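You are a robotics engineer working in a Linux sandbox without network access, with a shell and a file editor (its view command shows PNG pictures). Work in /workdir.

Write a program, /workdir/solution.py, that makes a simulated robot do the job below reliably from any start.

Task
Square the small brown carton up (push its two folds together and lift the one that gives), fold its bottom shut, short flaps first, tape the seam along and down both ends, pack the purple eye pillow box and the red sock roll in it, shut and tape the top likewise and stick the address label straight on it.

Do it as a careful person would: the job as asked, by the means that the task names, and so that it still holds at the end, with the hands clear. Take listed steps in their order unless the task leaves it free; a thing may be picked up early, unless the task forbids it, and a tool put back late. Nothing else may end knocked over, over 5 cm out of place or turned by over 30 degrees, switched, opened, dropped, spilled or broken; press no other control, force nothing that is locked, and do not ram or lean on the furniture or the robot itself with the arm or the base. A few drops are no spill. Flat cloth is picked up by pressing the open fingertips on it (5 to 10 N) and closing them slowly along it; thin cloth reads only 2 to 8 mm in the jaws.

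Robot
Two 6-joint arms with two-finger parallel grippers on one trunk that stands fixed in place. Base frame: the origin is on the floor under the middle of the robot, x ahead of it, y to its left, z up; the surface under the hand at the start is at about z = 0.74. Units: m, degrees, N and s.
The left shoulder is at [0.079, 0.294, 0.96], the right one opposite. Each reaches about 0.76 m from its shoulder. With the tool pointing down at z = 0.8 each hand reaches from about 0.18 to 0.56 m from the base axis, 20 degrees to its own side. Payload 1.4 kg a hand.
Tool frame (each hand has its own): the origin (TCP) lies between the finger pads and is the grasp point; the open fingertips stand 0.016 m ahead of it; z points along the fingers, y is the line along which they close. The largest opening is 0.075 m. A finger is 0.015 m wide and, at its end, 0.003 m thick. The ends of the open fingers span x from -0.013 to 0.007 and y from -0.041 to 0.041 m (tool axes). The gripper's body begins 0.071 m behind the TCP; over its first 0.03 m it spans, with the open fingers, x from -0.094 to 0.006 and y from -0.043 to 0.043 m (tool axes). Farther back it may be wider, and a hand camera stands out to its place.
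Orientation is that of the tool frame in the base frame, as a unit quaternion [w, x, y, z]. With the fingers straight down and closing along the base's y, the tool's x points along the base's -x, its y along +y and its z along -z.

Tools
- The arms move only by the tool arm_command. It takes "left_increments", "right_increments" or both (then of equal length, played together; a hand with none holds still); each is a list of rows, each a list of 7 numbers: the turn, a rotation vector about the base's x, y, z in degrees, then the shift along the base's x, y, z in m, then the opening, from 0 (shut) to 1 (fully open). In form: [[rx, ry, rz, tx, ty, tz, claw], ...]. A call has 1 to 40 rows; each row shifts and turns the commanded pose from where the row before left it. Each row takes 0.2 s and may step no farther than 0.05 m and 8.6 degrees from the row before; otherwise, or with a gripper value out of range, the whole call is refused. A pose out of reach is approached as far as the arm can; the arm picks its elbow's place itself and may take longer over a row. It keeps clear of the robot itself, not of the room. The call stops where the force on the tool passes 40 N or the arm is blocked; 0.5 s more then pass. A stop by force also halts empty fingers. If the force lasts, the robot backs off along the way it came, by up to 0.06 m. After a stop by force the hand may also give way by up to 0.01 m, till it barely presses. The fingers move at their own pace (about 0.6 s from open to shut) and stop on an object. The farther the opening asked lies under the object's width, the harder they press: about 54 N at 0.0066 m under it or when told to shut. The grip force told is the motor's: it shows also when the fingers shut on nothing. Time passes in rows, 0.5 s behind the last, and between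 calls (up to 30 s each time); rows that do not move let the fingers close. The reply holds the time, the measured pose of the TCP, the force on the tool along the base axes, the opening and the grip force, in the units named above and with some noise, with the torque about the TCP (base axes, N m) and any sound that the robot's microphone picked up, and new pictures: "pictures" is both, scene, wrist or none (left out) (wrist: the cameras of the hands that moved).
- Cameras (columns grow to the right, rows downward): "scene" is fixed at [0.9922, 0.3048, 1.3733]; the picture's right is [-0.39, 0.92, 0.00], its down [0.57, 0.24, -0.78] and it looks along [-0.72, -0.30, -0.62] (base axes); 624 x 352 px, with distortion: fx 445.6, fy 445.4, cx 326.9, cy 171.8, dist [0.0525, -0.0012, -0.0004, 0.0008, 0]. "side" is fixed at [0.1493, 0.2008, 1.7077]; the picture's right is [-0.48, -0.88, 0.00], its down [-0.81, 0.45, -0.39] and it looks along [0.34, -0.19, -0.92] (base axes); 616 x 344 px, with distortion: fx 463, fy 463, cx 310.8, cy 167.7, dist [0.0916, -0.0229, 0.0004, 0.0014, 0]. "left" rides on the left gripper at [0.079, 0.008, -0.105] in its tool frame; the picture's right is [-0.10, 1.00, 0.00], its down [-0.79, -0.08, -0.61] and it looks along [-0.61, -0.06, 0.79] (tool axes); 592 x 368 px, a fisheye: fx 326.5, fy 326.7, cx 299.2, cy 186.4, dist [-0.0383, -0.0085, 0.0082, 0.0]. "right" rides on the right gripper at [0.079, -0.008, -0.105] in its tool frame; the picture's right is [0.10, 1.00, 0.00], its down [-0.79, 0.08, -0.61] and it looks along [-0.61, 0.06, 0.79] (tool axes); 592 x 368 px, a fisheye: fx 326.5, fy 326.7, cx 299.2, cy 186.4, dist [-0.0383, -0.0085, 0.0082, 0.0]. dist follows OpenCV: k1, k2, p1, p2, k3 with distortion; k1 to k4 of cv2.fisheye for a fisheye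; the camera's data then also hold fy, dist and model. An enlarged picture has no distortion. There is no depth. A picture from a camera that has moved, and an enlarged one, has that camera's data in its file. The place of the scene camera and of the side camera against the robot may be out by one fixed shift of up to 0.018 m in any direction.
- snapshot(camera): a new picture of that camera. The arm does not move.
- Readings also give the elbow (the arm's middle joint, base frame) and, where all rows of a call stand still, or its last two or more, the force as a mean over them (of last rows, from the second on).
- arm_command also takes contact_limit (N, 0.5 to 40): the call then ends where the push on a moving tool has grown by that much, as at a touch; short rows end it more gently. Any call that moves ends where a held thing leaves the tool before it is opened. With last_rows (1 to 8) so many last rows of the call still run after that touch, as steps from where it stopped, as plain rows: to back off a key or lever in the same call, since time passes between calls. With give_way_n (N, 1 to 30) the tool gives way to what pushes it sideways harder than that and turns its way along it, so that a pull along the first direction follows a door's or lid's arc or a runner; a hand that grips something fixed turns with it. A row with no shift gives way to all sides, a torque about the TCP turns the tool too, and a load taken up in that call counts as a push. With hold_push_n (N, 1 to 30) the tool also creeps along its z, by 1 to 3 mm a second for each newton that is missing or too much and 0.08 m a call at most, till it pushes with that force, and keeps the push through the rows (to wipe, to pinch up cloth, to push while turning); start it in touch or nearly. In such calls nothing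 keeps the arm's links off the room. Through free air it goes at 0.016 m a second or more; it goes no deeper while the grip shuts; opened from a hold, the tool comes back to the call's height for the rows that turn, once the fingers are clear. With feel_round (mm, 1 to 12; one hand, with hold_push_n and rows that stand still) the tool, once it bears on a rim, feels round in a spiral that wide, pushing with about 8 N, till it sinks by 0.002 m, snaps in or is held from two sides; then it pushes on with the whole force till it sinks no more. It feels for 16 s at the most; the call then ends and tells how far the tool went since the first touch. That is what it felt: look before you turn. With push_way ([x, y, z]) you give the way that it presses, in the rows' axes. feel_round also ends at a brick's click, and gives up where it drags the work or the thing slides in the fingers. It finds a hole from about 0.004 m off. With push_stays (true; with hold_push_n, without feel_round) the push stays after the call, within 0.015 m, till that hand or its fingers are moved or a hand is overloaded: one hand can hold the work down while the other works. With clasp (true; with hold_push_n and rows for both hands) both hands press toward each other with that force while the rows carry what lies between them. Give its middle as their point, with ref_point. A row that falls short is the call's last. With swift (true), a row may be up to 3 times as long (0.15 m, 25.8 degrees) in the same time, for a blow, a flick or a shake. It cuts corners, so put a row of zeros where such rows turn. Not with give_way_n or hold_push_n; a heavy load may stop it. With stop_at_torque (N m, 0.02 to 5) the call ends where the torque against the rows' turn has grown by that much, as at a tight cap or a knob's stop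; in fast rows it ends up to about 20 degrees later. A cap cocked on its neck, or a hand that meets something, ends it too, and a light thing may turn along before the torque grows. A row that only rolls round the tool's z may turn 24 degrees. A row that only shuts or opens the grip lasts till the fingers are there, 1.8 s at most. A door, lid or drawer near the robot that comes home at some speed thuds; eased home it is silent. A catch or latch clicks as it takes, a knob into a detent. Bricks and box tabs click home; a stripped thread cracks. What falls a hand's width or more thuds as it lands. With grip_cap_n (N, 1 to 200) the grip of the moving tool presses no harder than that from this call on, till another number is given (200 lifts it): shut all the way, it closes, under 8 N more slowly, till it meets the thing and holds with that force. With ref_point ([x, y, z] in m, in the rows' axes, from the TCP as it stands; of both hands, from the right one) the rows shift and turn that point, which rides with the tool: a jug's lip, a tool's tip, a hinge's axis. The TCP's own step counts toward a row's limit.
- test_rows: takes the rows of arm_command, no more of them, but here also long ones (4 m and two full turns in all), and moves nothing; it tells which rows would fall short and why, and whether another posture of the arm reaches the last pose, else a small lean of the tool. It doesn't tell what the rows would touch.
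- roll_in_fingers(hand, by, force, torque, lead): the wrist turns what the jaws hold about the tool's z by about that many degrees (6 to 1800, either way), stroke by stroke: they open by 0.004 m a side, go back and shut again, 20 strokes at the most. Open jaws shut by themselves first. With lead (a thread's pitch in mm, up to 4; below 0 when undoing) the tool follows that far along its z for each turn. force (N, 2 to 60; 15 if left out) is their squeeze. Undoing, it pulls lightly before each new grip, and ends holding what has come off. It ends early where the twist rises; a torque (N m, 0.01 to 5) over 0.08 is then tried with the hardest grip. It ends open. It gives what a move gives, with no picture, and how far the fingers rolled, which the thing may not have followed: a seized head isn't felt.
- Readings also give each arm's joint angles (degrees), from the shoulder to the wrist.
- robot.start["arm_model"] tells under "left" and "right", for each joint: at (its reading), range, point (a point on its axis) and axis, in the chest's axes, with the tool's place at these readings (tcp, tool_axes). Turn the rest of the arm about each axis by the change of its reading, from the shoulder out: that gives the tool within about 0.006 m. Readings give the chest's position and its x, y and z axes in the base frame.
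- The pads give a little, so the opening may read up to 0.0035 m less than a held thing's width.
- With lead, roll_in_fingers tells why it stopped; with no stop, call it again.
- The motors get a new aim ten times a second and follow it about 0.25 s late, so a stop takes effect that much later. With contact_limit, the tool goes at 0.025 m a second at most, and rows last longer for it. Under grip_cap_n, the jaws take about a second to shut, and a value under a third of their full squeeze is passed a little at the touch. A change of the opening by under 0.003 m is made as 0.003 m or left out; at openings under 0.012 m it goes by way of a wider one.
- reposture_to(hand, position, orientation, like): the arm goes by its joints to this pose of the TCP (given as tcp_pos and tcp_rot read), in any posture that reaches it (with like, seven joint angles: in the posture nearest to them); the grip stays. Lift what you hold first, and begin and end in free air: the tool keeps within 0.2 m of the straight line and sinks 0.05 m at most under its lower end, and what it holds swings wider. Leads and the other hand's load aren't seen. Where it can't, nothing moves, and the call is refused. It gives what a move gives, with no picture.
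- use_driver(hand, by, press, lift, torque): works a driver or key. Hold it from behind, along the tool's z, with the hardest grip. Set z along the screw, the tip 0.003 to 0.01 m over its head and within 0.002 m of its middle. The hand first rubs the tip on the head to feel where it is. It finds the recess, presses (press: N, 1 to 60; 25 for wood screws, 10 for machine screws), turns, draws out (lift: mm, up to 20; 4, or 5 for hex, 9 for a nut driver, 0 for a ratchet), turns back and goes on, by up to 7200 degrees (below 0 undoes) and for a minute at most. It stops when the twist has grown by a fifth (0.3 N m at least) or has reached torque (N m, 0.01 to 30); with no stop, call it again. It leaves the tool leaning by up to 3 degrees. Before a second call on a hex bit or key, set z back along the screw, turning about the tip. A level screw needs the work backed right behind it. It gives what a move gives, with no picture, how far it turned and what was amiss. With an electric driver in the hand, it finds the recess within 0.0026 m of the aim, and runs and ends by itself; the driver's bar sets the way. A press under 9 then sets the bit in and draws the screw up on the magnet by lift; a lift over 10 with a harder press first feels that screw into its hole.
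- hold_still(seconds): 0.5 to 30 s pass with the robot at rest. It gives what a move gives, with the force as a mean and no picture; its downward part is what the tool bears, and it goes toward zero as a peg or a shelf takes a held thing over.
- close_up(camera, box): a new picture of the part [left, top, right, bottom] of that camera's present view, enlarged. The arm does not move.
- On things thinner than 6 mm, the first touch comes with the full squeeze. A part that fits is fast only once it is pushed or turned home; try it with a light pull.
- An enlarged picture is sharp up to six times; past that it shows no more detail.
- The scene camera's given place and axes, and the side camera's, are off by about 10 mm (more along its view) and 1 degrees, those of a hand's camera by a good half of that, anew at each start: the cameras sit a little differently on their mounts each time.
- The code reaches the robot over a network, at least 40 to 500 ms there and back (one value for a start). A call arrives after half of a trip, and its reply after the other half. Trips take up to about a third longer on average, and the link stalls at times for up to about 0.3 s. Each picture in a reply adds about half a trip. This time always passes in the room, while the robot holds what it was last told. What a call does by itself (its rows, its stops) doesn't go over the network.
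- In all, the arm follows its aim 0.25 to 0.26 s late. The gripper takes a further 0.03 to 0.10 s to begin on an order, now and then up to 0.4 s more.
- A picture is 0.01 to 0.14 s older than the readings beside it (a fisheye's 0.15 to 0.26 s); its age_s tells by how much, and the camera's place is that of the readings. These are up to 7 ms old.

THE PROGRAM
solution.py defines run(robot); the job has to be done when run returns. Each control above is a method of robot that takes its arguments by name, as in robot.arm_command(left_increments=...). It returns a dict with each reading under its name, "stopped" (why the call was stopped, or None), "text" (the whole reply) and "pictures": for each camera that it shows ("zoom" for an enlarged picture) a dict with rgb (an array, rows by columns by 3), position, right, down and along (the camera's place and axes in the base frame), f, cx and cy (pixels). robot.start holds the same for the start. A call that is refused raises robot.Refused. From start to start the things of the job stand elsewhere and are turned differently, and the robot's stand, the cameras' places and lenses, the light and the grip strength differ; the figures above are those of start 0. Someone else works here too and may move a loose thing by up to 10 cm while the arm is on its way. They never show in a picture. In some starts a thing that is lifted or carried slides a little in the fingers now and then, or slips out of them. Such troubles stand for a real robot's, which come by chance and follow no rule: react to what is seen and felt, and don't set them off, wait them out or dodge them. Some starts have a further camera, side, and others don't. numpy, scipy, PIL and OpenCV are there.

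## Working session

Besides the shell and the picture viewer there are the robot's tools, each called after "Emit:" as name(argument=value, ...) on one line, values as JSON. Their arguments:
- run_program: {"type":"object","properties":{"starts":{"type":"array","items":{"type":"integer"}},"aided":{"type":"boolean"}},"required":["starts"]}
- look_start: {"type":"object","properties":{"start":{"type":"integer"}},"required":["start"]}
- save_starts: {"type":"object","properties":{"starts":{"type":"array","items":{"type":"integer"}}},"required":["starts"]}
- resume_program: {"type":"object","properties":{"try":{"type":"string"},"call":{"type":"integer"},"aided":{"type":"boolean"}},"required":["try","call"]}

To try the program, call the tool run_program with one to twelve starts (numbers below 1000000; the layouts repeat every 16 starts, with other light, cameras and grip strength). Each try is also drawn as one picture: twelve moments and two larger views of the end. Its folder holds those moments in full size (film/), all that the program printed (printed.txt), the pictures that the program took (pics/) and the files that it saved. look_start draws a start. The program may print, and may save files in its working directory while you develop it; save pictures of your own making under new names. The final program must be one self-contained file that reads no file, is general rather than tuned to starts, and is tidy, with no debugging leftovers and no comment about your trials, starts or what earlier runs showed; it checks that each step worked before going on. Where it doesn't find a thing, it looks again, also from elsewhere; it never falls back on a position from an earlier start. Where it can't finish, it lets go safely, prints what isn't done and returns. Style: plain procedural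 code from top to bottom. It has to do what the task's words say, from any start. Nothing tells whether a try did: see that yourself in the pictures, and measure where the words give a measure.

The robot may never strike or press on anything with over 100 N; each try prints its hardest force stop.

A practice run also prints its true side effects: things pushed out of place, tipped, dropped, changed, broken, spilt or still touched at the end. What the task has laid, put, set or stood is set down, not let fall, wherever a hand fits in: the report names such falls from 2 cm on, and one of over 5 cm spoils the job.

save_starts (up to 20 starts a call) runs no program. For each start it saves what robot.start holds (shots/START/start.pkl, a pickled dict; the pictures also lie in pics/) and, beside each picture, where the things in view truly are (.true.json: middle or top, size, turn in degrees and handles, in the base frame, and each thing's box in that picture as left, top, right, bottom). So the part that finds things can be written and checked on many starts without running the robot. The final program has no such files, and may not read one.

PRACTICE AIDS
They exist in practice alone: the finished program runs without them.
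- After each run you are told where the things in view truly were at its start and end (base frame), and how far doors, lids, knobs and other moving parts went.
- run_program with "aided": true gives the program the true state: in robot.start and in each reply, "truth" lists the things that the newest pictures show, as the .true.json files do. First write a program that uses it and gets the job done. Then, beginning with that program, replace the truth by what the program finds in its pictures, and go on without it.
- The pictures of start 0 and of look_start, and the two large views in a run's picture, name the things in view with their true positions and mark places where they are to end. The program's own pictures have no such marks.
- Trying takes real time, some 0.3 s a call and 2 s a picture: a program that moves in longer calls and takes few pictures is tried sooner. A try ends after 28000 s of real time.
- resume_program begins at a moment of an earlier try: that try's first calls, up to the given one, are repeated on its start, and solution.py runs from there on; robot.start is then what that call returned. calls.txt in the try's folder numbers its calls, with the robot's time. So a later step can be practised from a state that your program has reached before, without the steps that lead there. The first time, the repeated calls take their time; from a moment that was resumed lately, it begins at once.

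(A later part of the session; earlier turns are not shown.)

```bash
cd /workdir; cat dev/g_flaps.py dev/h_tape.py dev/h_pack.py
```

```text
# ---------------------------------------------------------------- folding flaps

def upper_end():
    return int(S["carton"]["T"][2, 2] > 0)


def crease(k):
    """The frame of an upper flap's crease: x along it, y into the carton, z up."""
    F = carton_slabs(S["carton"]["T"], S["carton"]["skew"], np.zeros(8))[4 + k][0]
    inward = F[:3, 1] * np.sign((S["carton"]["T"][:3, 3] - F[:3, 3]) @ F[:3, 1])
    return pose(np.column_stack([np.cross(inward, F[:3, 2]), inward, F[:3, 2]]), apply(F, (0, 0, -FLAP / 2)))


def on_flap(angle, out, along, over):
    """A point over a flap's outer face, in its crease's frame."""
    return turn(EX, -angle) @ vec(along, -BOARD / 2 - over, out)


def flap_pair(short):
    """The upper short or long flaps, by the hand that each is nearer to."""
    pair = sorted((4 * upper_end() + int(short) + n for n in (0, 2)), key=lambda k: crease(k)[1, 3])
    return dict(right=pair[0], left=pair[1])


def scene_with(ks, angle):
    flaps = np.array(S["carton"]["flaps"], float)
    flaps[list(ks)] = angle
    return carton_slabs(S["carton"]["T"], S["carton"]["skew"], flaps)


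def shell_room(T, claw, slabs):
    """How far the hand, but for its fingers' ends, keeps from the slabs."""
    shell = hand_balls(0.075 * claw)
    shell = shell[shell[:, 2] < -0.015]
    return room(np.c_[apply(T, shell[:, :3]), shell[:, 3]], slabs)


def apart(a, b):
    return (np.linalg.norm(a[:, None, :3] - b[None, :, :3], axis=2) - a[:, None, 3] - b[None, :, 3]).min()


def best_pair(options, stages):
    """Of each hand's (rating, way), the two ways that are best together and keep the arms apart at these stages."""
    found = {hand: sorted(o, key=lambda f: -f[0])[:40] for hand, o in options.items()}
    balls = {hand: [[arm_balls(hand, joints(hand, way(s)[0])[0]) for s in stages] for _, way in found[hand]] for hand in SIGN}
    best = (-0.3, None)
    for (i, (a, left)), (j, (b, right)) in itertools.product(enumerate(found["left"]), enumerate(found["right"])):
        if min(a, b) + 0.1 * (a + b) > best[0]:
            between_arms = min(apart(p, q) for p, q in zip(balls["left"][i], balls["right"][j]))
            best = max(best, (min(a, b, between_arms / 0.025) + 0.1 * (a + b), dict(left=left, right=right)), key=lambda o: o[0])
    print("  rated", round(best[0], 2))  # dev
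    if best[1] is None:
        raise Trouble("the hands cannot reach the flaps")
    return best[1]


def short_ways(hand, k, last):
    """Ways for the open hand to fold a short flap with one finger and then squeeze it towards its wall."""
    C, ways, angles = crease(k), [], (0, 45, 90, max(last, 120))
    others = [slab for n, slab in enumerate(S["things"]["carton"]) if n in (0, 2) or n >= 4 and n % 2 == 0]
    for roll, along, lean, first, final in itertools.product((1, -1), np.arange(-0.045, 0.046, 0.015), range(-30, 31, 10), (-15, 0, 20, 40), (0, 12)):
        def way(angle, over=0.0, how=(roll, along, lean, first, final)):
            roll, along, lean, first, final = how
            p = on_flap(angle, 0.05, along, over + 0.002)
            R = turn(EX, np.interp(angle, (0, 110), (first, final))) @ turn(EY, lean) @ aim(-EZ, roll * EX)
            width = min(0.075, p[1] + 0.003 + over + max(0, 130 - angle) * 0.0008)
            return C @ at_tip(R, p, (0, -roll * (width / 2 + 0.0015), 0.014)), width / 0.075
        if min(joints(hand, way(a)[0])[1] for a in angles[::3]) > 5:
            free = min(shell_room(*way(a), others) for a in angles[2:])
            if free > -0.004:
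                rating = min(ease(hand, [way(a)[0] for a in angles], ("carton", "arm")), (free + 0.005) / 0.01)
                ways.append((rating - abs(first) / 300 - abs(lean) / 300 - final / 60, way))
    return ways


def long_ways(hand, k, pair, along):
    """Ways for the shut fingers to fold a long flap, touching it at this place along the seam."""
    C, ways, angles = crease(k), [], (0, 30, 60, 90)
    along *= C[:3, 0] @ seam()[:3, 0]
    scenes = [scene_with(pair.values(), a) for a in angles]
    for roll, lean, first in itertools.product(range(0, 360, 30), range(-45, 46, 15), (10, 25, 40, 55)):
        def way(angle, over=0.0, how=(roll, lean, first)):
            roll, lean, first = how
            R = turn(EX, first - angle / 90 * np.clip(first - 20, 0, 20)) @ turn(EY, lean) @ turn(EZ, roll) @ aim(-EZ, EX)
            return C @ at_tip(R, on_flap(angle, 0.048, along, over + 0.004)), 0.0
        if min(joints(hand, way(a)[0])[1] for a in angles[::3]) > 8:
            free = min(shell_room(*way(a), scene) for a, scene in zip(angles, scenes))
            if free > 0.001:
                ways.append((min(ease(hand, [way(a)[0] for a in angles], ("carton", "arm")), free / 0.012) - abs(lean) / 200, way))
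    return ways


def hold_way(folding):
    """A way for the right hand to come down astride its long flap, one finger on the short flap and one behind the wall."""
    F, best = seam(), (-0.3, None)
    left = np.vstack([arm_balls("left", joints("left", folding(a)[0])[0]) for a in (0, 45, 90)])
    for roll, lean in itertools.product((1, -1), (2, 6, 10, 14)):
        def way(rise, slack=0.0, how=(roll, lean)):
            R = turn(EX, -how[1]) @ aim(-EZ, how[0] * EX) @ turn(EY, -5)
            inner = vec(-0.055, WIDTH / 2 + BOARD - 0.044 - slack, rise - 0.005)
            return F @ at_tip(R, inner, vec(0, how[0] * (0.0225 + slack), 0.016)), (0.045 + 2 * slack) / 0.075
        rating = min(ease("right", [way(rise)[0] for rise in (0, 0.095)], ("carton", "arm")),
                     apart(left, arm_balls("right", joints("right", way(0)[0])[0])) / 0.025)
        best = max(best, (rating - lean / 100, way), key=lambda b: b[0])
    print("  rated hold", round(best[0], 2))  # dev
    if best[1] is None:
        raise Trouble("the right hand cannot hold its short flap down")
    return best[1]


def follow(ways, stages, gain=0.9, **options):
    """Leads the hands through stages of their ways, with the aims running ahead by what the soft joints trail."""
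    for stage in stages:
        aims = {h: way(*np.atleast_1d(stage)) for h, way in ways.items()}
        mend(ways, gain)
        move({h: a[0] for h, a in aims.items()}, {h: a[1] for h, a in aims.items()}, step=0.008, **options)


def come_to(ways, *stage):
    for hand, way in ways.items():
        travel(hand, *way(*stage))
    settle({hand: way(*stage)[0] for hand, way in ways.items()})


def fold_short(last):
    """Folds the short flaps, each as far as last tells for its hand."""
    pair = flap_pair(True)
    S["claw"].update(left=1.0, right=1.0)
    ways = best_pair({h: short_ways(h, k, last[h]) for h, k in pair.items()}, (45, 90, 120))
    ways = {h: lambda angle, over=0.0, way=way, h=h: way(min(angle, last[h]), over) for h, way in ways.items()}
    come_to(ways, 0, 0.022)
    most = max(last.values())
    follow(ways, np.linspace(0, most, round(most / 9)))
    follow(ways, [most], wait=15)
    relax(ways)
    for angle in (130, 105, 80):
        move({h: way(angle, 0.004)[0] for h, way in ways.items()}, {h: way(angle, 0.004)[1] for h, way in ways.items()})
    move({h: way(60, 0.02)[0] for h, way in ways.items()})
    S["carton"]["flaps"][list(pair.values())] = 90
    note_carton()
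    see_carton(loose=not upper_end(), free=list(pair.values()))


def fold_long(hold):
    """Folds the long flaps; with hold, the first while the right hand holds its short flap down."""
    pair, stages = flap_pair(False), list(range(0, 91, 9)) + [90]
    S["claw"].update(left=0.0, right=0.0)
    ways = best_pair({h: long_ways(h, k, pair, -0.045 * hold) for h, k in pair.items()}, (45, 90))
    if hold:
        holding = {"right": hold_way(ways["left"])}
        come_to(holding, 0.098, 0.008)
        follow(holding, [(rise, 0.008) for rise in (0.07, 0.045, 0.025, 0.012, 0.005)] + [(0, 0.004), (0, 0)])
        come_to({"left": ways["left"]}, 0, 0.02)
        follow({"left": ways["left"]}, stages)
        S["carton"]["flaps"][[flap_pair(True)["right"], pair["left"]]] = 90
        note_carton()
        relax(holding)
        follow(holding, [(0.005, 0.008), (0.05, 0.008), (0.098, 0.008)], 0)
        come_to({"right": ways["right"]}, 0, 0.02)
        relax(["left"])
        for force in (8, 16):
            push("left", -force * EZ)
            move({"left": ways["left"](90)[0]})
            mend(["left"], 0.5)
        for angle in stages:
            push("left", -16 * EZ + seam()[:3, 1] * np.interp(angle, (0, 25, 50, 90), (0, 3, 3, 0)))
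            mend(["right"], 0.9)
            aims = dict(left=ways["left"](90), right=ways["right"](angle))
            move({hand: T for hand, (T, _) in aims.items()}, step=0.008)
        push("left")
        move({"left": ways["left"](90)[0]})
    else:
        come_to(ways, 0, 0.02)
        follow(ways, stages)
    relax(ways)
    move({h: way(70, 0.005)[0] for h, way in ways.items()})
    move({h: way(40, 0.02)[0] for h, way in ways.items()})
    S["carton"]["flaps"][4 * upper_end():][:4] = 90 - S["spring"], 90, 90 - S["spring"], 90
    note_carton()
    see_carton(loose=not upper_end(), free=list(pair.values()))


def shut_end():
    """Folds the upper short flaps far enough for them to rest level, then the long ones over them."""
    short, long = flap_pair(True), list(flap_pair(False).values())
    see_carton(loose=not upper_end(), free=long + list(short.values()))
    last = float(np.clip(92 + 1.32 * S["spring"], 105, 154))
    if max(S["carton"]["flaps"][long]) < 20:
        fold_short(dict(left=last, right=min(last, 128) if upper_end() else last))
        if min(S["carton"]["flaps"][list(short.values())]) < 65:
            raise Trouble("the short flaps do not stay down")
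    fold_long(S["carton"]["flaps"][short["right"]] < 83 and max(S["carton"]["flaps"][long]) < 20)
    if min(S["carton"]["flaps"][long]) < 28:
        raise Trouble("the long flaps do not stay over the short ones")


# ---------------------------------------------------------------- taping

def gun_at(F, along, up, tilt, bank=0):
    """The gun's pose with its roller's middle at this place by the seam and its handle tilted forward."""
    R = turn(EY, tilt) @ turn(EX, bank) @ np.column_stack([-EZ, -EX, EY])
    return F @ at_tip(R, (along, 0, up), ROLLER)


def strokes(far, near):
    """The roller's places, the gun's tilts and the pushes (forward, down): to the first part of the top, and from there on."""
    first = [(-0.145, -0.045, far, 0, 0), (-0.128, -0.045, far, 0, 0), (-0.128, -0.045, far, 4, 0)]
    first += [(-0.128, z, far, 7, 0) for z in (-0.045, -0.033, -0.021, -0.01)]
    first += [(-0.128, -0.003, far + 5, 2, 0), (-0.122, 0.014, far / 2 - 5, 0, 0), (-0.1, 0.016, -10, 0, 0)]
    first += [(-0.1, 0.011, -10, 0, down) for down in (0, 4, 8)] + [(s, 0.01, -10, 0, 8) for s in (-0.088, -0.076, -0.064, -0.052)]
    rest = [(s, 0.008, tilt, 0, 8) for s, tilt in zip(np.arange(-0.04, 0.105, 0.018), (-10, -10, -5, 0, 5, 10, 18, 26, 34))]
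    rest += [(0.1, 0.008, 45, 0, 4), (0.104, 0.014, near - 12, 0, 0), (0.13, 0.012, near - 4, 0, 0), (0.132, -0.008, near, 0, 0),
             (0.13, -0.022, near, 0, 0), (0.125, -0.022, near, 0, 0)]
    rest += [(0.124, z, near, -4, 0) for z in np.linspace(-0.022, -0.046 if upper_end() else -0.056, 4)]
    return first, rest


def plan_tape(F, H):
    """How well the seam at F can be taped; the gun's tilts at both walls; the left hand's poses across the seam and beside it."""
    load, claws = S["load"]["right"], dict(S["claw"])
    S["load"]["right"], S["claw"]["right"] = balls_at("gun", inv(H)), 0.3

    def stroke(stages):
        poses = [gun_at(F, *stage[:3]) @ H for stage in stages]
        return ease("right", poses, ("carton", "gun", "arm")), np.vstack([arm_balls("right", joints("right", T)[0]) for T in poses])

    def best_press(options, balls):
        rated = sorted(((ease("left", [T], ("carton", "arm")) - cost, T) for T, cost in options), key=lambda o: -o[0])
        best = (-2, None)
        for rating, T in rated:
            if rating > best[0]:
                best = max(best, (min(rating, apart(arm_balls("left", joints("left", T)[0]), balls) / 0.03), T), key=lambda b: b[0])
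        return best

    first = {far: stroke(strokes(far, 0)[0][::4]) for far in (-50, -42, -34, -26)}
    far = max(first, key=lambda f: min(first[f][0], 0.6) - f / 200)
    S["claw"]["left"] = 0.6
    across = best_press([(F @ at_tip(turn(EY, lean) @ aim(-EZ, roll * EX), (along, 0, 0)), abs(along - 0.05) * 5 + abs(lean - 20) / 200)
                         for along in (0.05, 0.065) for lean in range(10, 51, 8) for roll in (1, -1)], first[far][1])
    S["claw"]["left"] = 0.0
    options = [(F @ at_tip(turn(EZ, way) @ turn(EX, lean) @ turn(EZ, roll) @ aim(-EZ, EX), (along, -0.058, 0.002)), lean / 200 + abs(along) * 2)
               for along in (-0.04, 0, 0.04) for way in (0, 25, 50) for lean in (35, 50) for roll in range(0, 360, 30)]
    best = (-3, None, None)
    for near in (64, 58, 52):
        rest = strokes(0, near)[1]
        rating, balls = stroke(rest[::3] + [(*rest[-1][:2], tilt) for tilt in (near, 34)])
        beside = best_press(options, balls)
        best = max(best, (min(rating, beside[0]) + near / 200 - 0.32, near, beside[1]), key=lambda b: b[0])
    S["load"]["right"], S["claw"] = load, claws
    S["why"] = np.round([first[far][0], across[0], rating, beside[0]], 2)
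    return min(first[far][0], across[0], best[0]), far, best[1], across[1], best[2]


def hold_flaps(T):
    """Catches both long flaps with the left hand's open fingers and presses them shut."""
    def way(rise, claw):
        return shifted(T, rise * EZ), claw
    travel("left", *way(0.075, 1.0), exact=True)
    follow({"left": way}, ((0.04, 1.0), (0.03, 0.9), (0.02, 0.8), (0.01, 0.7), (0.005, 0.65), (0, 0.6), (-0.003, 0.6), (-0.003, 0.6)))
    S["carton"]["flaps"][4 * upper_end():][:4] = 90
    note_carton()


def tape_seam():
    """Holds the long flaps shut and runs the gun up one end wall, along the seam and down the other, where it cuts the tape."""
    H, F = gun_grip(1, 15), seam()
    rating, far, near, across, beside = plan_tape(F, H)
    print("tape", round(rating, 2), far, near, S["why"])  # dev
    if rating < -0.2:
        raise Trouble("the hands cannot reach along the seam")
    first, rest = strokes(far, near)
    travel("right", rest_pose("right"))
    hold_flaps(across)
    take("gun", lambda: best_grip("gun", [S["items"]["gun"]], [gun_grip(1, 15)]))
    travel("right", gun_at(F, -0.16, -0.02, far) @ H, exact=True)
    slid = hub_offset(H) - S["hub"]
    print("  slid", slid * 1000)  # dev
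    if not holds("gun") or np.linalg.norm(slid) > 0.009:
        raise Trouble("the gun has slid in the fingers")
    H = shifted(H, -slid * (1, 0, 1))

    def roll(along, up, tilt, forward=0, down=0):
        mend(["right"], 0.8)
        push("right", F[:3, :3] @ (forward, 0, -down), apply(inv(H), ROLLER))
        move({"right": gun_at(F, along, up, tilt) @ H}, step=0.006)

    def lift_left():
        push("left")
        move({"left": S["goal"]["left"]})
        relax(["left"])
        move({"left": shifted(S["goal"]["left"], 0.04 * EZ - 0.02 * F[:3, 1])})

    roll(-0.16, -0.02, far)
    push("left", -8 * EZ)
    move({"left": S["goal"]["left"]})
    S["heard"] = []
    for stage in first:
        roll(*stage)
    lift_left()
    travel("left", shifted(beside, 0.025 * EZ), 0.0, exact=True)
    move({"left": beside}, step=0.008)
    for force in (6, 12):
        mend(["left"], 0.8)
        push("left", -force * EZ)
        move({"left": beside})
    for stage in rest:
        if stage[2] == 45:
            push("left", -15 * EZ + 2 * F[:3, 0])
            move({"left": beside})
        roll(*stage)
    trace_gun(F, H, stage)  # dev
    for tilt in range(near - 6, 21, -6):
        if S["heard"][-1:] != ["snap"]:
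            stage = (*stage[:2], tilt)
            roll(*stage, -4)
    print("heard", S["heard"], stage)  # dev
    roll(0.145, *stage[1:3])
    relax(["right"])
    lift_left()
    travel("left", rest_pose("left"))
    put("gun", S["items"]["gun"])


def tape_end():
    """Brings the carton to where the arms reach along its seam, tapes it, and sees that the flaps stay shut."""
    long = list(flap_pair(False).values())
    see_carton(loose=not upper_end(), free=long)
    if min(S["carton"]["flaps"][long]) < 28:
        fold_long(False)
    if upper_end() or plan_tape(seam(), gun_grip(1, 15))[0] < 0.1:
        bring(*S["places"]["top" if upper_end() else "bottom"])
    tape_seam()
    note_carton(skew=90)
    see_carton(free=long)
    if min(S["carton"]["flaps"][long]) < 78 or "snap" not in S["heard"]:
        raise Trouble("the tape does not hold the flaps")
    S["carton"]["flaps"][long] = 90
    note_carton()


# ---------------------------------------------------------------- packing

SIZES = dict(box=vec(0.125, 0.052, 0.036), sock=vec(0.116, 0.052, 0.04))


def seam():
    """The frame of the upper seam: x along it towards the robot's left, z up, origin in its middle."""
    T = S["carton"]["T"]
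    along = unit(T[:3, 0] * (1, 1, 0)) * np.sign(T[1, 0])
    return pose(np.column_stack([along, np.cross(EZ, along), EZ]), middle() + EZ * (HEIGHT + BOARD) / 2)


def skin(parts):
    """Points on the edges of convex parts."""
    t = np.linspace(0, 1, 6)[:, None, None]
    pairs = [np.array(list(itertools.combinations(p, 2))) for p in parts]
    return np.unique(np.vstack([(p[:, 0] * t + p[:, 1] * (1 - t)).reshape(-1, 3) for p in pairs]).round(3), axis=0)


def room_inside(points):
    """How far points, in the seam's frame, keep from the walls and the upright flaps."""
    inside = np.minimum(LENGTH / 2 - np.abs(points[:, 0]), WIDTH / 2 - np.abs(points[:, 1]))
    return np.maximum(inside, points[:, 2] - FLAP).min()


def plan_pack(name):
    """The rating of the best grip for packing a thing, that grip, and the hand's poses from its place in the carton up and out."""
    hand, A, F, size = HANDS[name], S["items"][name], seam(), SIZES[name]
    side = SIGN[hand]
    shell = skin(gripper_parts(size[1] + 0.01))
    options = []
    for end, tilt, offset, lean in itertools.product((1, -1), range(-30, 31, 5), np.arange(-0.04, 0.041, 0.008), (10, 15)):
        K = at_tip(turn(EY, tilt) @ aim(-EZ, EX), (offset, 0, -0.002), vec(0, 0, 0.016))
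        rise = size[2] / 2 + size[1] / 2 * math.sin(math.radians(lean)) - HEIGHT + BOARD
        B = pose(turn(EX, side * lean) @ turn(EZ, 90 - 90 * end), (-0.034, side * 0.032, rise))
        free = room_inside(apply(B @ K, shell))
        if free > 0:
            grips = [(min(joints(hand, shifted(G @ K, z * EZ))[1] for z in (0, 0.05)), G) for G in (A, turn_about(A, 180))]
            margin, G = max(grips, key=lambda g: g[0])
            rating = min(free / 0.012, (min(margin, joints(hand, F @ B @ K)[1]) - 4) / 10)
            options.append((rating - abs(offset) * 4 - lean / 100, G, K, B))
    best = (-1, None, None)
    for rating, G, K, B in sorted(options, key=lambda o: -o[0])[:6]:
        points, way = np.vstack([apply(K, shell), skin([box_corners((np.eye(4), size / 2))])]), [B]
        for _ in range(8):
            steps = []
            for d in itertools.product((0, -1, 1), repeat=4):
                T = pose(rot(np.radians((3 * d[0], 3 * d[1], 0))) @ way[-1][:3, :3], way[-1][:3, 3] + (0.007 * d[2], 0.005 * d[3], 0.024))
                fit = min(room_inside(apply(T, points)) / 0.012, (joints(hand, F @ T @ K)[1] - 4) / 10, 1.3)
                steps.append((fit - 0.02 * np.abs(d).sum(), T))
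            fit, T = max(steps, key=lambda s: s[0])
            rating, way = min(rating, fit), way + [T]
        if ease(hand, [G @ K, shifted(G @ K, 0.05 * EZ)], ("table", "arm", name)) > 0:
            best = max(best, (rating, inv(A) @ G @ K, [F @ T @ K for T in way]), key=lambda b: b[0])
    return best


def lies_inside(name):
    """Whether a look from above shows the thing's colour within the carton's rim."""
    view = watch(HANDS[name], middle(), 0.33, 80)
    rim = hull_mask(view["pic"], view["C"], [apply(seam(), block((-0.1, 0.1), (-0.07, 0.07), (0,)))])
    count = np.count_nonzero(rim & (colours(view)[SHAPES[name][0][0]] > 0.5))
    print("  inside", name, count); dump_views("p" + name, [view])  # dev
    return count > 300


def pack(name):
    """Lays a thing lengthwise in the carton, to its hand's side and towards the far end."""
    hand = HANDS[name]
    if name in S["things"]:
        see_carton()
        bring(*S["places"]["packing"], near=0.03, straight=6)
        travel(OTHER[hand], rest_pose(OTHER[hand]))
        if plan_pack(name)[0] < 0.05:
            carry(name, free_spot(name, room_needed() + S["things"][name]))
        way = take(name, lambda: plan_pack(name))[2]
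        travel(hand, way[-1], exact=True)
        for T in way[-2::-1]:
            mend([hand], 0.7)
            move({hand: T}, step=0.01)
        unload(hand)
        move({}, {hand: (S["reply"][hand + "_grip_width"] + 0.008) / 0.075}, wait=3, grip_cap_n=200)
        move({hand: way[1:]}, step=0.012)
    if not lies_inside(name):
        search([name])
        raise Trouble(f"the {name} is not in the carton")
```

```bash
cd /workdir; cat dev/h_label.py dev/i_job.py dev/dbg.py dev/x50.py; cat b.sh r.sh l.sh v.sh
```

```text
# ---------------------------------------------------------------- the label
# The label's frame has x from its free end to its far end and z up.

def label_grip(L, pitch, roll, along, up):
    return L @ at_tip(aim(turn(EY, pitch) @ EX, roll * EY), (along, 0, up), vec(0, 0, 0.016))


def take_label():
    """Pinches the label's free end and peels it off the feeder; returns to which side the hand's camera is."""
    L = locate("label")
    S["claw"]["left"] = 0.5
    grips = [(roll, pitch, label_grip(L, pitch, roll, -0.043, 0)) for roll in (-1, 1) for pitch in (35, 45)]
    rating, roll, T = max(((min(ease("left", [T, backed(T, 0.04)], ("label", "arm")), 0.6) - pitch / 200 - roll / 10, roll, T)
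                           for roll, pitch, T in grips), key=lambda o: o[0])
    print("take label", round(rating, 2), roll)  # dev
    if rating < -0.4:
        raise Trouble("the left hand cannot reach the label")
    travel("left", backed(T, 0.04), 0.5, exact=True)
    move({"left": T}, step=0.008)
    settle({"left": T})
    move({}, {"left": 0.2}, wait=1, grip_cap_n=200)
    move({"left": shifted(T, 0.012 * EZ)}, {"left": 0.0}, step=0.005, wait=4)
    move({"left": [shifted(T, up * EZ - back * L[:3, 0]) for back, up in ((0.01, 0.016), (0.02, 0.026), (0.03, 0.05), (0.04, 0.1))]}, step=0.005)
    S["load"]["left"] = np.array([(x, 0.01 * roll * k, z, 0.025) for k, z in enumerate((0.03, 0.065, 0.1)) for x in (-0.02, 0.02)])
    return roll


def lay_label(roll):
    """Lays the held label on a long flap, far end first, and presses it on with the other hand; returns its place."""
    F, best = seam(), (-0.5, None, None, None)
    S["claw"].update(left=0.0, right=0.0)
    load, S["load"]["left"] = S["load"]["left"], None
    for side, pitch in itertools.product((1, -1), (24, 30, 36)):
        D = F @ pose(turn(EZ, 180), (0, side * 0.036, 0))
        way = [label_grip(D, pitch, roll, 0.057 - 0.098 * math.cos(a), 0.098 * math.sin(a)) for a in np.radians((pitch + 14, 28, 20, 13, 7))]
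        way = [shifted(way[0], 0.03 * EZ)] + way
        left = arm_balls("left", joints("left", way[-1])[0])
        for lean, toward, spin in itertools.product((15, 30), range(-150, 1, 30), range(0, 360, 45)):
            R = D[:3, :3] @ turn(EZ, toward) @ turn(EY, lean) @ turn(EZ, spin) @ aim(-EZ, EX)
            poses = [at_tip(R, apply(D, (x, 0, 0))) for x in (0.045, 0)]
            rating = min(ease("left", way[::5], ("carton", "arm")), ease("right", poses, ("carton", "arm")))
            if rating > best[0]:
                rating = min(rating, apart(left, arm_balls("right", joints("right", poses[1])[0])) / 0.02, 0.8) - pitch / 200 - lean / 300
                best = max(best, (rating, D, way, R), key=lambda b: b[0])
    rating, D, way, R = best
    print("label", round(rating, 2), D is not None and D[:3, 3])  # dev
    if D is None:
        raise Trouble("the hands cannot lay the label on")

    def press(x, force, rise=0.0):
        push("right", -force * EZ)
        move({"right": at_tip(R, apply(D, (x, 0, rise)), vec(0, 0, 0.016))}, step=0.012)

    def dab(x):
        for force, rise in ((0, 0.008), (0, 0), (7, 0)):
            press(x, force, rise)

    S["load"]["left"] = load
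    travel("left", way[0], exact=True)
    S["load"]["left"] = None
    for T in way[1:]:
        mend(["left"], 0.8)
        move({"left": T}, step=0.008)
    travel("right", at_tip(R, apply(D, (0.04, 0, 0.03))), 0.0, exact=True)
    dab(0.04)
    press(0.04, 0, 0.008)
    dab(0.005)
    move({"left": shifted(way[-1], 0.004 * EZ)}, {"left": 0.15}, wait=2)
    move({"left": shifted(way[-1], 0.006 * EZ - 0.04 * D[:3, 0])}, step=0.005)
    travel("left", rest_pose("left"))
    press(0.005, 0, 0.008)
    for x in (-0.025, -0.047):
        dab(x)
        press(x, 0, 0.008)
    press(x, 0, 0.04)
    return D


def stick_label():
    """Sticks the label on beside the seam, and sees that it lies there, straight."""
    see_carton()
    travel("right", rest_pose("right"))
    D = lay_label(take_label())
    before = S["carton"]["T"]
    see_carton()
    D = S["carton"]["T"] @ inv(before) @ D
    paper = [("paper", block((-0.057, 0.057), (-0.038, 0.038), (0,)))]
    _, x = climb(lambda x: likeness(S["views"], paper, D @ pose(turn(EZ, x[2]), (x[0], x[1], 0)))[0], np.zeros(3), (0.008, 0.008, 6), 4)
    print("label seen", (x * (1000, 1000, 1)).round(1), shows(S["views"], paper, D @ pose(turn(EZ, x[2]), (x[0], x[1], 0))), S["why"]); lab("label", inv(gauge()) @ D)  # dev
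    if not shows(S["views"], paper, D @ pose(turn(EZ, x[2]), (x[0], x[1], 0)), 0.5):
        raise Trouble("the label is not on the carton")
    if abs(x[2]) > 8:
        print(f"Not done as asked: the label is on, but {abs(x[2]):.0f} degrees askew.")


# ---------------------------------------------------------------- the job

def plan_bench():
    """Chooses where the carton is squared, shut and packed: on the table, before the leaflet, and where the arms do best."""
    x, T = float(np.clip(S["mat"][0] - 0.08, 0.425, 0.465)), S["carton"]["T"]
    nearer = min(x, S["mat"][0] + 0.015)
    S["places"] = dict(bottom=(nearer, -0.125, 42), rolling=(nearer, -0.03, 0), packing=(nearer, 0.01, 42), top=(x, -0.125, 36.5))
    here, best = (*middle()[:2], heading(T)), (-1, None)
    loose = {name: S["things"].pop(name) for name in ("gun", "sock", "box")}
    for place in [here] + list(itertools.product(np.clip(S["mat"][0] + vec(-0.025, -0.005), 0.36, 0.48), (-0.05, -0.09, -0.13), (20, 10, 0))):
        cost = 0.1 * (place is not here) - place[1]
        if 0.55 - cost > best[0]:
            note_carton(flat_pose(*place), 90)
            rating = min(wall_way(S["carton"]["T"], hand, lean)[0] for hand, lean in (("left", 0.7), ("right", 1)))
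            rating = min(rating, plan_stand_up([((42, nearer, -0.125), 0)])[0], 0.55)
            best = max(best, (rating - cost, place), key=lambda b: b[0])
    S["things"].update(loose)
    note_carton(T, 2)
    print("bench", round(best[0], 2), np.round(best[1], 3), best[1] is here)  # dev
    if best[1] is None:
        raise Trouble("there is no room to work on the carton")
    S["places"]["flat"] = best[1]


def room_needed():
    """Slabs round where the carton will stand and pass, and round the hands that will square it."""
    needed = [(on_table(*place), vec(0.08, 0.115, 0.25)) for name, place in S["places"].items() if name != "flat"]
    if S["carton"]["skew"] < 25:
        needed += [(T, vec(0.127, 0.185, 0.03)) for T in places_to(on_table(*S["places"]["flat"]))]
        claws = dict(S["claw"])
        S["claw"].update(left=0.0, right=0.0)
        for hand, lean, radius in (("left", 0.7, 0.012), ("right", 1, 0.166)):
            balls = arm_balls(hand, joints(hand, wall_way(flat_pose(*S["places"]["flat"]), hand, lean)[1](0, radius))[0])
            needed += [(pose(np.eye(3), ball[:3]), np.full(3, 0.75 * ball[3])) for ball in balls]
        S["claw"] = claws
    return needed


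def clear_bench():
    """Lays the gun ready for the grip that tapes, and moves what lies where the carton will be worked on."""
    for name in ("gun", "sock", "box"):
        if name in S["things"] and spot_rating(name, S["items"][name], room_needed()) < 0.25:
            carry(name, free_spot(name, room_needed()))


def prepare():
    place = calibrate()
    set_gauge(place)  # dev
    survey()
    S.setdefault("home", S["items"]["gun"])
    plan_bench()


def open_carton():
    """Squares the carton up and stands it with its bottom end upward."""
    if S["carton"]["skew"] < 25:
        see_carton()
        bring(*S["places"]["flat"], near=0.02, straight=4)
    if abs(S["carton"]["T"][2, 2]) < 0.5:
        if abs(S["carton"]["skew"] - 90) > 6:
            square_up()
        stand_up(*S["places"]["bottom"], loose=True)


def put_gun_back():
    for _ in range(3):
        far, turned = gap(locate("gun"), S["home"])
        if far < 0.025 and turned < 15:
            return
        carry("gun", S["home"])
    raise Trouble("the gun is not back in its place")


def let_go():
    """Backs both hands out of whatever they touch, sets down what they hold, and finds what they have lost."""
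    take_stock(SIGN)
    for hand in SIGN:
        if not S["held"][hand] and S["load"][hand] is None and S["reply"][hand + "_grip_width"] < 0.06:
            move({}, {hand: S["reply"][hand + "_grip_width"] / 0.075 + 0.1}, wait=3, grip_cap_n=200)
        ways = [shifted(backed(tool(hand), back), up * EZ) for back in (0, 0.03, 0.06) for up in (0, 0.03, 0.06)]
        move({hand: max(ways, key=lambda T: min(ease(hand, [T], ()), 1))}, step=0.01)
    for hand in SIGN:
        name = S["held"][hand] and S["held"][hand][0]
        if name and holds(name):
            put(name, S["items"][name])
        elif name:
            unload(hand)
            if name == "gun" or S["carton"]["T"][2, 2] < 0.5 or not lies_inside(name):
                search([name])
        travel(hand, rest_pose(hand))


STEPS = [("finding the things", prepare), ("making room", clear_bench), ("squaring the carton up", open_carton),
         ("folding the bottom shut", shut_end), ("taping the bottom", tape_end), ("turning the carton over", turn_over),
         ("packing the box", lambda: pack("box")), ("packing the sock roll", lambda: pack("sock")),
         ("folding the top shut", shut_end), ("taping the top", tape_end), ("sticking the label on", stick_label),
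         ("putting the gun back", put_gun_back)]


# ---- development helpers
import pickle, time
from PIL import Image
np.set_printoptions(precision=4, suppress=True, linewidth=200)
def shot(name, cam, box=None):
    r = S['robot'].snapshot(camera=cam) if box is None else S['robot'].close_up(camera=cam, box=[int(b) for b in box])
    p = dict(list(r['pictures'].values())[0])
    Image.fromarray(p['rgb']).save(f'z_{name}.png')
    S['truth'] = r.get('truth')
    pickle.dump(dict(pic=p, reply={k: v for k, v in S['reply'].items() if k != 'pictures'}, truth=r.get('truth')), open(f'z_{name}.pkl', 'wb'))
    return p
def cam0(cam):
    if 'cams' not in S: S['cams'] = {}
    if cam not in S['cams']:
        S['cams'][cam] = S['robot'].start.get('pictures', {}).get(cam) or S['robot'].snapshot(camera=cam)['pictures'][cam]
    return S['cams'][cam]
def zoom(name, cam, centre, half):
    p = cam0(cam); T = camera_pose(p)
    c = project(p, T, np.array(centre, float)); h = half * p['f'] / np.linalg.norm(np.array(centre) - T[:3, 3])
    H, W = p['rgb'].shape[:2]
    return shot(name, cam, [max(0, c[0] - h), max(0, c[1] - h), min(W, c[0] + h), min(H, c[1] + h)])
def truth(name):
    for t in S.get('truth') or []:
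        if t['name'].endswith(name): return t
def angles():
    out = []
    for t in S.get('truth') or []:
        n = t['name'].replace('small brown carton', 'C')
        if 'now' in t: out.append(''.join(w[0] for w in n.split()[1:]) + '=%.0f' % t['now'])
        elif n == 'C': out.insert(0, 'C %s yaw %s tilt %s' % (t['centre'], t['yaw'], t['tilt']))
    return ' '.join(out[:1] + sorted(out[1:]))
def say(tag, *hands):
    r = S['reply']
    for h in hands:
        M, G = tool(h), S['goal'][h]
        print(tag, h[0], 't', r['time'], 'p', M[:3, 3], 'err', ((M[:3, 3] - G[:3, 3]) * 1000).round(1), round(gap(M, G)[1], 1), 'F', r[h + '_wrist_force'], 'w', r[h + '_grip_width'], 'm %.0f' % joints(h, M)[1], (r['stopped'] or '')[:90])
def log(*a):
    with open('log.txt', 'a') as f: f.write(' '.join(str(x) for x in a) + '\n')
print = log if not globals().get('OFFLINE') else print

def true_place():
    S['truth'] = S['robot'].start['truth']
    b = truth('back wall'); c = truth('back top flap')['centre']; a = truth('left wall')['centre']
    d = np.array(a) - b['centre']; yaw = math.degrees(math.atan2(d[1], d[0])) - 90
    m = np.array(b['centre']) + unit(d * (1, 1, 0)) * 0.075
    return vec(m[0], m[1], yaw)
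def save_state(name='state'):
    pickle.dump({k: v for k, v in S.items() if k not in ('robot', 'views', 'cams')} | {'reply': {k: v for k, v in S['reply'].items() if k != 'pictures'}}, open(name + '.pkl', 'wb'))

def load_state(robot, path):
    S.clear(); S.update(pickle.load(open('/workdir/runs/' + path + '.pkl', 'rb'))); S['robot'] = Seen(robot)
    if 'left_tcp_pos' in robot.start: S['reply'] = robot.start
    S.setdefault('push', {h: (TIP, np.zeros(3)) for h in SIGN}); S.setdefault('weight', {h: (TIP, np.zeros(3)) for h in SIGN})
    S.setdefault('heard',[]); S.setdefault('held', {h: None for h in SIGN})
    if 'drag' not in S:
        S['drag'] = {}; S['lead'] = {}; S['told'] = {}; take_stock(SIGN)
def draw_fit(v, slabs, C=None, inner=True, name=None):
    C = v['C'] if C is None else C
    im = v['pic']['rgb'].copy(); hid = v['hidden'] > 0; im[hid] = im[hid] // 4 * 3 + np.uint8([0, 0, 50])
    e = find_edges(v, C, slabs, 3, inner)
    if e:
        for f, n, o, w in zip(e['found'], e['normal'], e['offset'], e['weight']):
            u = f - n * o; cv2.circle(im, (int(round(u[0])), int(round(u[1]))), 1, (0, 255, 0) if w > 0 and abs(o) < 1.8 else (255, 0, 0), -1)
    if name: Image.fromarray(im).save(f'z_{name}.png')
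    return im
def keep_view(name, hand):
    v = look(hand); Image.fromarray(v['pic']['rgb']).save(f'z_{name}.png')
    pickle.dump(dict(pic=dict(v['pic']), C=v['C'], T=v['T'], q=v['q'], hand=hand), open(f'z_{name}.pkl', 'wb')); return v
def keep_zoom(name, hand, centre, half, aspect=0.65):
    p = cam0(hand); C = tool(hand) @ mount(hand, S['errors'][hand]); c = project(p, C, np.array(centre, float)); h = half * p['f'] / np.linalg.norm(centre - C[:3, 3])
    box = [int(x) for x in (max(0, c[0] - h), max(0, c[1] - h * aspect), min(591, c[0] + h), min(367, c[1] + h * aspect))]
    z = dict(list(S['robot'].close_up(camera=hand, box=box)['pictures'].values())[0]); Image.fromarray(z['rgb']).save(f'z_{name}.png')
    N = tool(hand) ; told = read_pose(S['reply'], hand) @ mount(hand, np.zeros(18))
    pickle.dump(dict(pic=z, C=C @ inv(told) @ camera_pose(z), T=N, hand=hand), open(f'z_{name}.pkl', 'wb'))
ROLLER_=vec(0.141,-0.0495,0)
NAMES=['front','left','back','right']
def true_carton(tr=None, quiet=True):
    """(T, skew, flaps) from the truth of the scene and side cameras."""
    if tr is None:
        tr = []
        for cam in ('scene', 'side'):
            try: tr += S['robot'].snapshot(camera=cam).get('truth') or []
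            except Exception: pass
        S['truth'] = list({t['name']: t for t in tr}.values())
    d = {t['name'].replace('small brown carton ', ''): t for t in tr}
    old = S.get('carton') or dict(T=np.eye(4), skew=90, flaps=np.zeros(8))
    skew = d['left wall']['now'] if 'left wall' in d else 180 - d['back wall']['now'] if 'back wall' in d else old['skew']
    flaps = np.array(old['flaps'], float); A, B = [], []
    names = [f'{n} {e} flap' for e in ('bottom', 'top') for n in NAMES]
    for k, n in enumerate(names):
        if n in d: flaps[k] = d[n]['now']
    sl = carton_slabs(np.eye(4), skew, flaps)
    for k, n in enumerate(names):
        if n in d:
            T, h = sl[4 + k]; A += [apply(T, (0, 0, -h[2])), T[:3, 3]]; B += [d[n]['pivot'], d[n]['centre']]
    for k, n in ((0, 'small brown carton'), (1, 'left wall'), (2, 'back wall'), (3, 'right wall')):
        if n in d: A.append(sl[k][0][:3, 3]); B.append(d[n]['centre'])
    A, B = np.array(A), np.array(B); u, _, v = np.linalg.svd((B - B.mean(0)).T @ (A - A.mean(0)))
    R = u @ np.diag([1, 1, np.linalg.det(u @ v)]) @ v; T = pose(R, B.mean(0) - R @ A.mean(0))
    if not quiet: print('fit', np.abs(apply(T, A) - B).max().round(4), len(A))
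    return dict(T=T, skew=skew, flaps=flaps)
def tell(tag):
    c = true_carton(); T = c['T']
    print(tag, 't', S['reply']['time'], 'at', T[:3, 3].round(3), 'x', T[:3, 0].round(2), 'z', T[:3, 2].round(2), 'skew', round(c['skew'], 1), c['flaps'].round(0)); return c
def true_things():
    for t in S['truth']:
        for key, name in (('tape gun', 'gun'), ('sock roll', 'sock'), ('pillow box', 'box'), ('feeder', 'feeder')):
            if t['name'].endswith(key):
                S['things'][name] = [(pose(turn(EZ, t['yaw']), t['centre']), np.array(t['size']) / 2)]
        if t['name'].endswith('address label') and t['centre'][2] < 0.82:
            S['things']['label'] = [(pose(turn(EZ, t['yaw']), t['centre']), vec(0.038, 0.057, 0.002))]
        if t['name'].endswith('leaflet'):
            S['things']['leaflet'] = [(pose(turn(EZ, t['yaw'] + 90) @ turn(EY, 20), vec(*t['centre']) + (-0.035, 0, 0)), vec(0.012, 0.21, 0.145))]
class Spy:
    def __init__(s, robot): s.r = robot; s.start = robot.start; s.Refused = getattr(robot, 'Refused', None); s.n = 0
    def __getattr__(s, k):
        f = getattr(s.r, k)
        def g(**a):
            out = f(**a); s.n += 1
            odd = [l for l in out['text'].split('\n') if l.strip() and not l.startswith(('time:', 'left_', 'right_', 'chest ', 'left joints', 'right joints', 'stops so far'))]
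            if odd and k not in ('snapshot', 'close_up'): print('  !', s.n, out.get('time'), ' | '.join(odd)[:300])
            return out
        return g
def rel(tag):
    c=tell(tag); T=c['T']
    for h in SIGN:
        M=inv(T)@tool(h); w=S['reply'][h+'_grip_width']/2
        print('    ',h[0],(apply(M,[(0.007,-w,0.015),(0.007,w,0.015)])*1000).round(0).astype(int).tolist(),'err',((tool(h)[:3,3]-S['goal'][h][:3,3])*1000).round(0),round(gap(tool(h),S['goal'][h])[1],1),'F',S['reply'][h+'_wrist_force'])
def know_carton():
    note_carton(**tell('see')); true_things()
def rel2(tag):
    c=true_carton(); T=c['T']; s=f"{tag} z {T[2,3]:.3f} pitch {math.degrees(math.asin(-T[2,2])):.0f} yaw {math.degrees(math.asin(-T[0,0])):.0f} roll {math.degrees(math.asin(T[2,0])):.0f} sk {c['skew']:.0f}"
    for h in SIGN:
        M=inv(T)@tool(h); w=S['reply'][h+'_grip_width']/2
        s+=f" {h[0]} {(apply(M,[(0.007,-w,0.015),(0.007,w,0.015)])*1000).round(0).astype(int).ravel()} ln{math.degrees(math.acos(abs(M[0,2]))):.0f} e{((tool(h)[:3,3]-S['goal'][h][:3,3])*1000).round(0).astype(int)} F{np.round(S['reply'][h+'_wrist_force']).astype(int)}"
    print(s); return T
def dev_leaflet(): S['things']['leaflet']=[(pose(turn(EY,20),(S['mat'][0]+0.245,S['mat'][1],0.87)),vec(0.012,0.3,0.145))]; S['things'].pop('clutter',None)
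def trace(stage, aims):
    if S.get('quiet'): return
    c_=true_carton(); print(np.round(stage,3),c_['T'][:3,3].round(3),round(c_['skew']),c_['flaps'].round(0),[(S['lead'][h].round(0).astype(int).tolist(),((tool(h)[:3,3]-aims[h][0][:3,3])*1000).round(0).astype(int).tolist()) for h in aims])
    if S.get('film'): zoom(S['film'],'scene',c_['T'][:3,3]+(0,0,0.08),0.14); S['film']+=1
def trace_gun(F,H,st):
    if S.get('quiet'): return
    G=inv(F)@tool('right')@inv(H); r=apply(G,ROLLER); T=S['carton']['T']; c=true_carton(); c['T']=gauge()@c['T']; t=truth('tape gun'); A=F[:3,:3]
    print(np.round(st,3),'roller',(r*1000).round(0),'g',round(math.degrees(math.atan2(-G[0,0],-G[2,0]))),'F',(np.array(S['reply']['right_wrist_force'])@A).round(0),'C',((c['T'][:3,3]-T[:3,3])@A*1000).round(0),c['flaps'][4*upper_end():][:4].round(0),'slip',t and ((apply(inv(F)@gauge(),t['centre'])-G[:3,3])*1000).round(0))
def true_gun():
    true_carton(); t=truth('tape gun') or dict(yaw=60,centre=(0.479,-0.463,0.769)); note_gun(pose(turn(EZ,t['yaw']),t['centre']))
def peek(h,target,eye,name=None):
    best=[]
    for roll in range(0,360,20):
        z=unit(target-eye); C=pose(turn(z,roll)@aim(z,EZ+0.01*EX)@turn(EX,-14),eye); T=C@inv(mount(h,S['errors'][h])); q,m=joints(h,T)
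        if m>5: best.append((min(m/20,clearance(h,q)/0.03),roll,T))
    b=max(best); travel(h,b[2],1.0); shot(name or h,h)
def lab(tag,D):
    c=true_carton(); t=truth('address label')
    print(tag,t and ((apply(inv(D),t['centre'])*1000).round(),round((t['yaw']+90-math.degrees(math.atan2(D[1,0],D[0,0]))+180)%360-180,1),t['tilt'],t['foot_top_z']),[(apply(inv(D),apply(tool(h),(0,0,0.016)))*1000).round().tolist() for h in SIGN],'C',((c['T']-S['carton']['T'])[:3,3]*1000).round())
def dump_views(name, views, **more):
    pickle.dump(dict(views=[dict(hand=v['hand'],pic=dict(v['pic']),widths=v['widths'],other=v['other']) for v in views],state={k: v for k, v in S.items() if k not in ('robot','views','cams','reply','snaps','fresh')},**more),open(f'v_{name}.pkl','wb'))
class Seen(Spy):
    def __getattr__(s,k):
        f=Spy.__getattr__(s,k)
        def g(**a):
            out=f(**a)
            for t in out.get('truth') or []: S.setdefault('known',{})[t['name']]=t
            if k=='snapshot': S['snaps']=S.get('snaps',[])[-1:]+[out.get('truth') or []]; S['fresh']={t['name']:t for l in S['snaps'] for t in l}
            return out
        return g

def known(name):
    for k,t in S.get('known',{}).items():
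        if k.endswith(name): return t
def yaw_of(T): return math.degrees(math.atan2(T[1,0],T[0,0]))
def gauge(): return S.get('gauge',np.eye(4))
def set_gauge(a):
    if not known('back wall'): return
    b = known('back wall'); d = np.array(known('left wall')['centre']) - b['centre']; m = np.array(b['centre']) + unit(d * (1, 1, 0)) * 0.075
    S['gauge']=pose(turn(EZ,a[2]),(a[0],a[1],0))@inv(pose(turn(EZ,math.degrees(math.atan2(d[1], d[0])) - 90),(m[0],m[1],0)))
    print('place',np.round(a,3),'gauge',(np.array(a[:2])-m[:2]).round(3),round(yaw_of(S['gauge']),1),'mat',S['mat'])
def tell_item(name):
    t=known(dict(gun='tape gun',sock='sock roll',box='pillow box',label='address label')[name]); T=S['items'][name]; s=f'{name} {T[:2,3].round(3)} {yaw_of(T):.0f} {S["why"]}'
    if t:
        E=inv(gauge()@pose(turn(EZ,t['yaw']+90*(name!='gun')),t['centre']))@T; s+=f" off {(E[:3,3]*1000).round().astype(int)} {(yaw_of(E)+90)%180-90:.1f} tilt {t['tilt']}"
    print(s)
def tell_carton(views, share, target):
    c=S['carton']; s=f"see t {S['reply']['time']:.0f} mid {middle().round(3)} hd {heading(c['T']):.1f} sk {c['skew']:.1f} sh {share:.2f} {c['flaps'][4*upper_end():][:4].astype(int)}"; true=None
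    if S.get('fresh'):
        try:
            true=true_carton(list(S['fresh'].values())); E=gauge()@true['T']
            s+=f" | off {((middle()-np.mean([b[0][:3,3] for b in carton_slabs(E,true['skew'],true['flaps'])[:4]],0))*1000).round().astype(int)} {gap(c['T'],E)[1]:.1f} sk {true['skew']:.0f} {true['flaps'][4*upper_end():][:4].round().astype(int)}"
        except Exception as e: s+=' no truth'
    S['seen']=S.get('seen',0)+1; print(S['seen'],s); dump_views('c%02d'%S['seen'],views,true=true)

import traceback
def stage(name, f):
    t=time.time(); f(); print('==',name,'t',round(S['reply']['time']),'real',round(time.time()-t),'call',S['robot'].n+S.get('n0',0)); save_state(name)
def guarded(f):
    def run(robot):
        try: f(robot)
        except Trouble as e: print('TROUBLE',e,[(x.name,x.lineno) for x in traceback.extract_tb(e.__traceback__)][2:]); save_state('trouble')
        except Exception as e: print('CRASH',repr(e),[(x.name,x.line) for x in traceback.extract_tb(e.__traceback__)][-2:])
    return run

def folds(tag):
    c=true_carton(); T=gauge()@c['T']; a=math.radians(c['skew']); lf=apply(T,(0.11,-0.075,0)); rf=apply(T,(-0.11-0.15*math.cos(a),-0.075+0.15*math.sin(a),0)); A=np.array([T[:3,0]*(1,1,0),EZ])
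    print(tag,'sk',round(c['skew']),'lift',round(math.degrees(math.asin(-T[2,0]))),'lf',(lf*1000).round().astype(int)[1:],'L',(A@(tip('left')-lf)*1000).round().astype(int),'R',(A@(tip('right')-rf)*1000).round().astype(int),[(A@S['reply'][h+'_wrist_force']).round().astype(int).tolist() for h in SIGN])
TAGS='ready clear stood shut1 tape1 turned box sock shut2 tape2 label back'.split()
RUN=None; LAST='back'; TRIES=1
@guarded
def run(robot):
    first=0
    if RUN:
        load_state(robot,RUN+'/'+STATE); S['n0']=N0; first=TAGS.index(dict(long='shut1').get(STATE,STATE))+1; S.setdefault('home',S['items']['gun'])
    else: begin(Seen(robot))
    for tag,(what,step) in list(zip(TAGS,STEPS))[first:TAGS.index(LAST)+1]:
        for k in range(TRIES):
            try: stage(tag,step); break
            except Trouble as e:
                if k==TRIES-1: raise
                print('RETRY',tag,e,[(x.name) for x in traceback.extract_tb(e.__traceback__)][2:]); let_go()
        if tag in ('tape1','tape2','label','sock'):
            Image.fromarray(np.hstack([v['pic']['rgb'] for v in S['views']])).save(f'z_{tag}.png')
    for h in SIGN: travel(h,rest_pose(h))
#!/bin/bash
# b.sh xNN : build solution.py from parts + experiment
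cd /workdir/dev; cat [a-i]_*.py dbg.py $1.py > ../solution.py; python3 -m py_compile ../solution.py
#!/bin/bash
# r.sh xNN run state : build with RUN/N0 set from the log of that run; prints the call to resume from
cd /workdir; n=$(grep "^== $3 " runs/$2/log.txt | tail -1 | awk '{print $NF}'); ./b.sh $1; echo "RUN='$2'; N0=$n; STATE='$3'" >> solution.py; echo "resume $2 $n"
#!/bin/bash
# l.sh n [lines]: logs of the newest n runs
cd /workdir; for d in $(ls -dt runs/* | head -$1 | sort); do echo "== $d $(tail -1 $d/calls.txt)"; cut -c1-${W:-200} $d/log.txt | grep -E "${G:-.}" | tail -${2:-20}; done
#!/bin/bash
# v.sh [cols] [scale] [glob] [dir]: montage of z_*.png of the newest run, print its log
cd /workdir; d=${4:-$(ls -dt runs/* | head -1)}; echo $d $(date +%H:%M); cat $d/log.txt | cut -c1-230 | tail -${N:-70}; tail -1 $d/calls.txt
python3 mont.py /tmp/a.png ${1:-3} ${2:-1} $(ls -tr $d/z_${3:-*}.png | sort -V)
```

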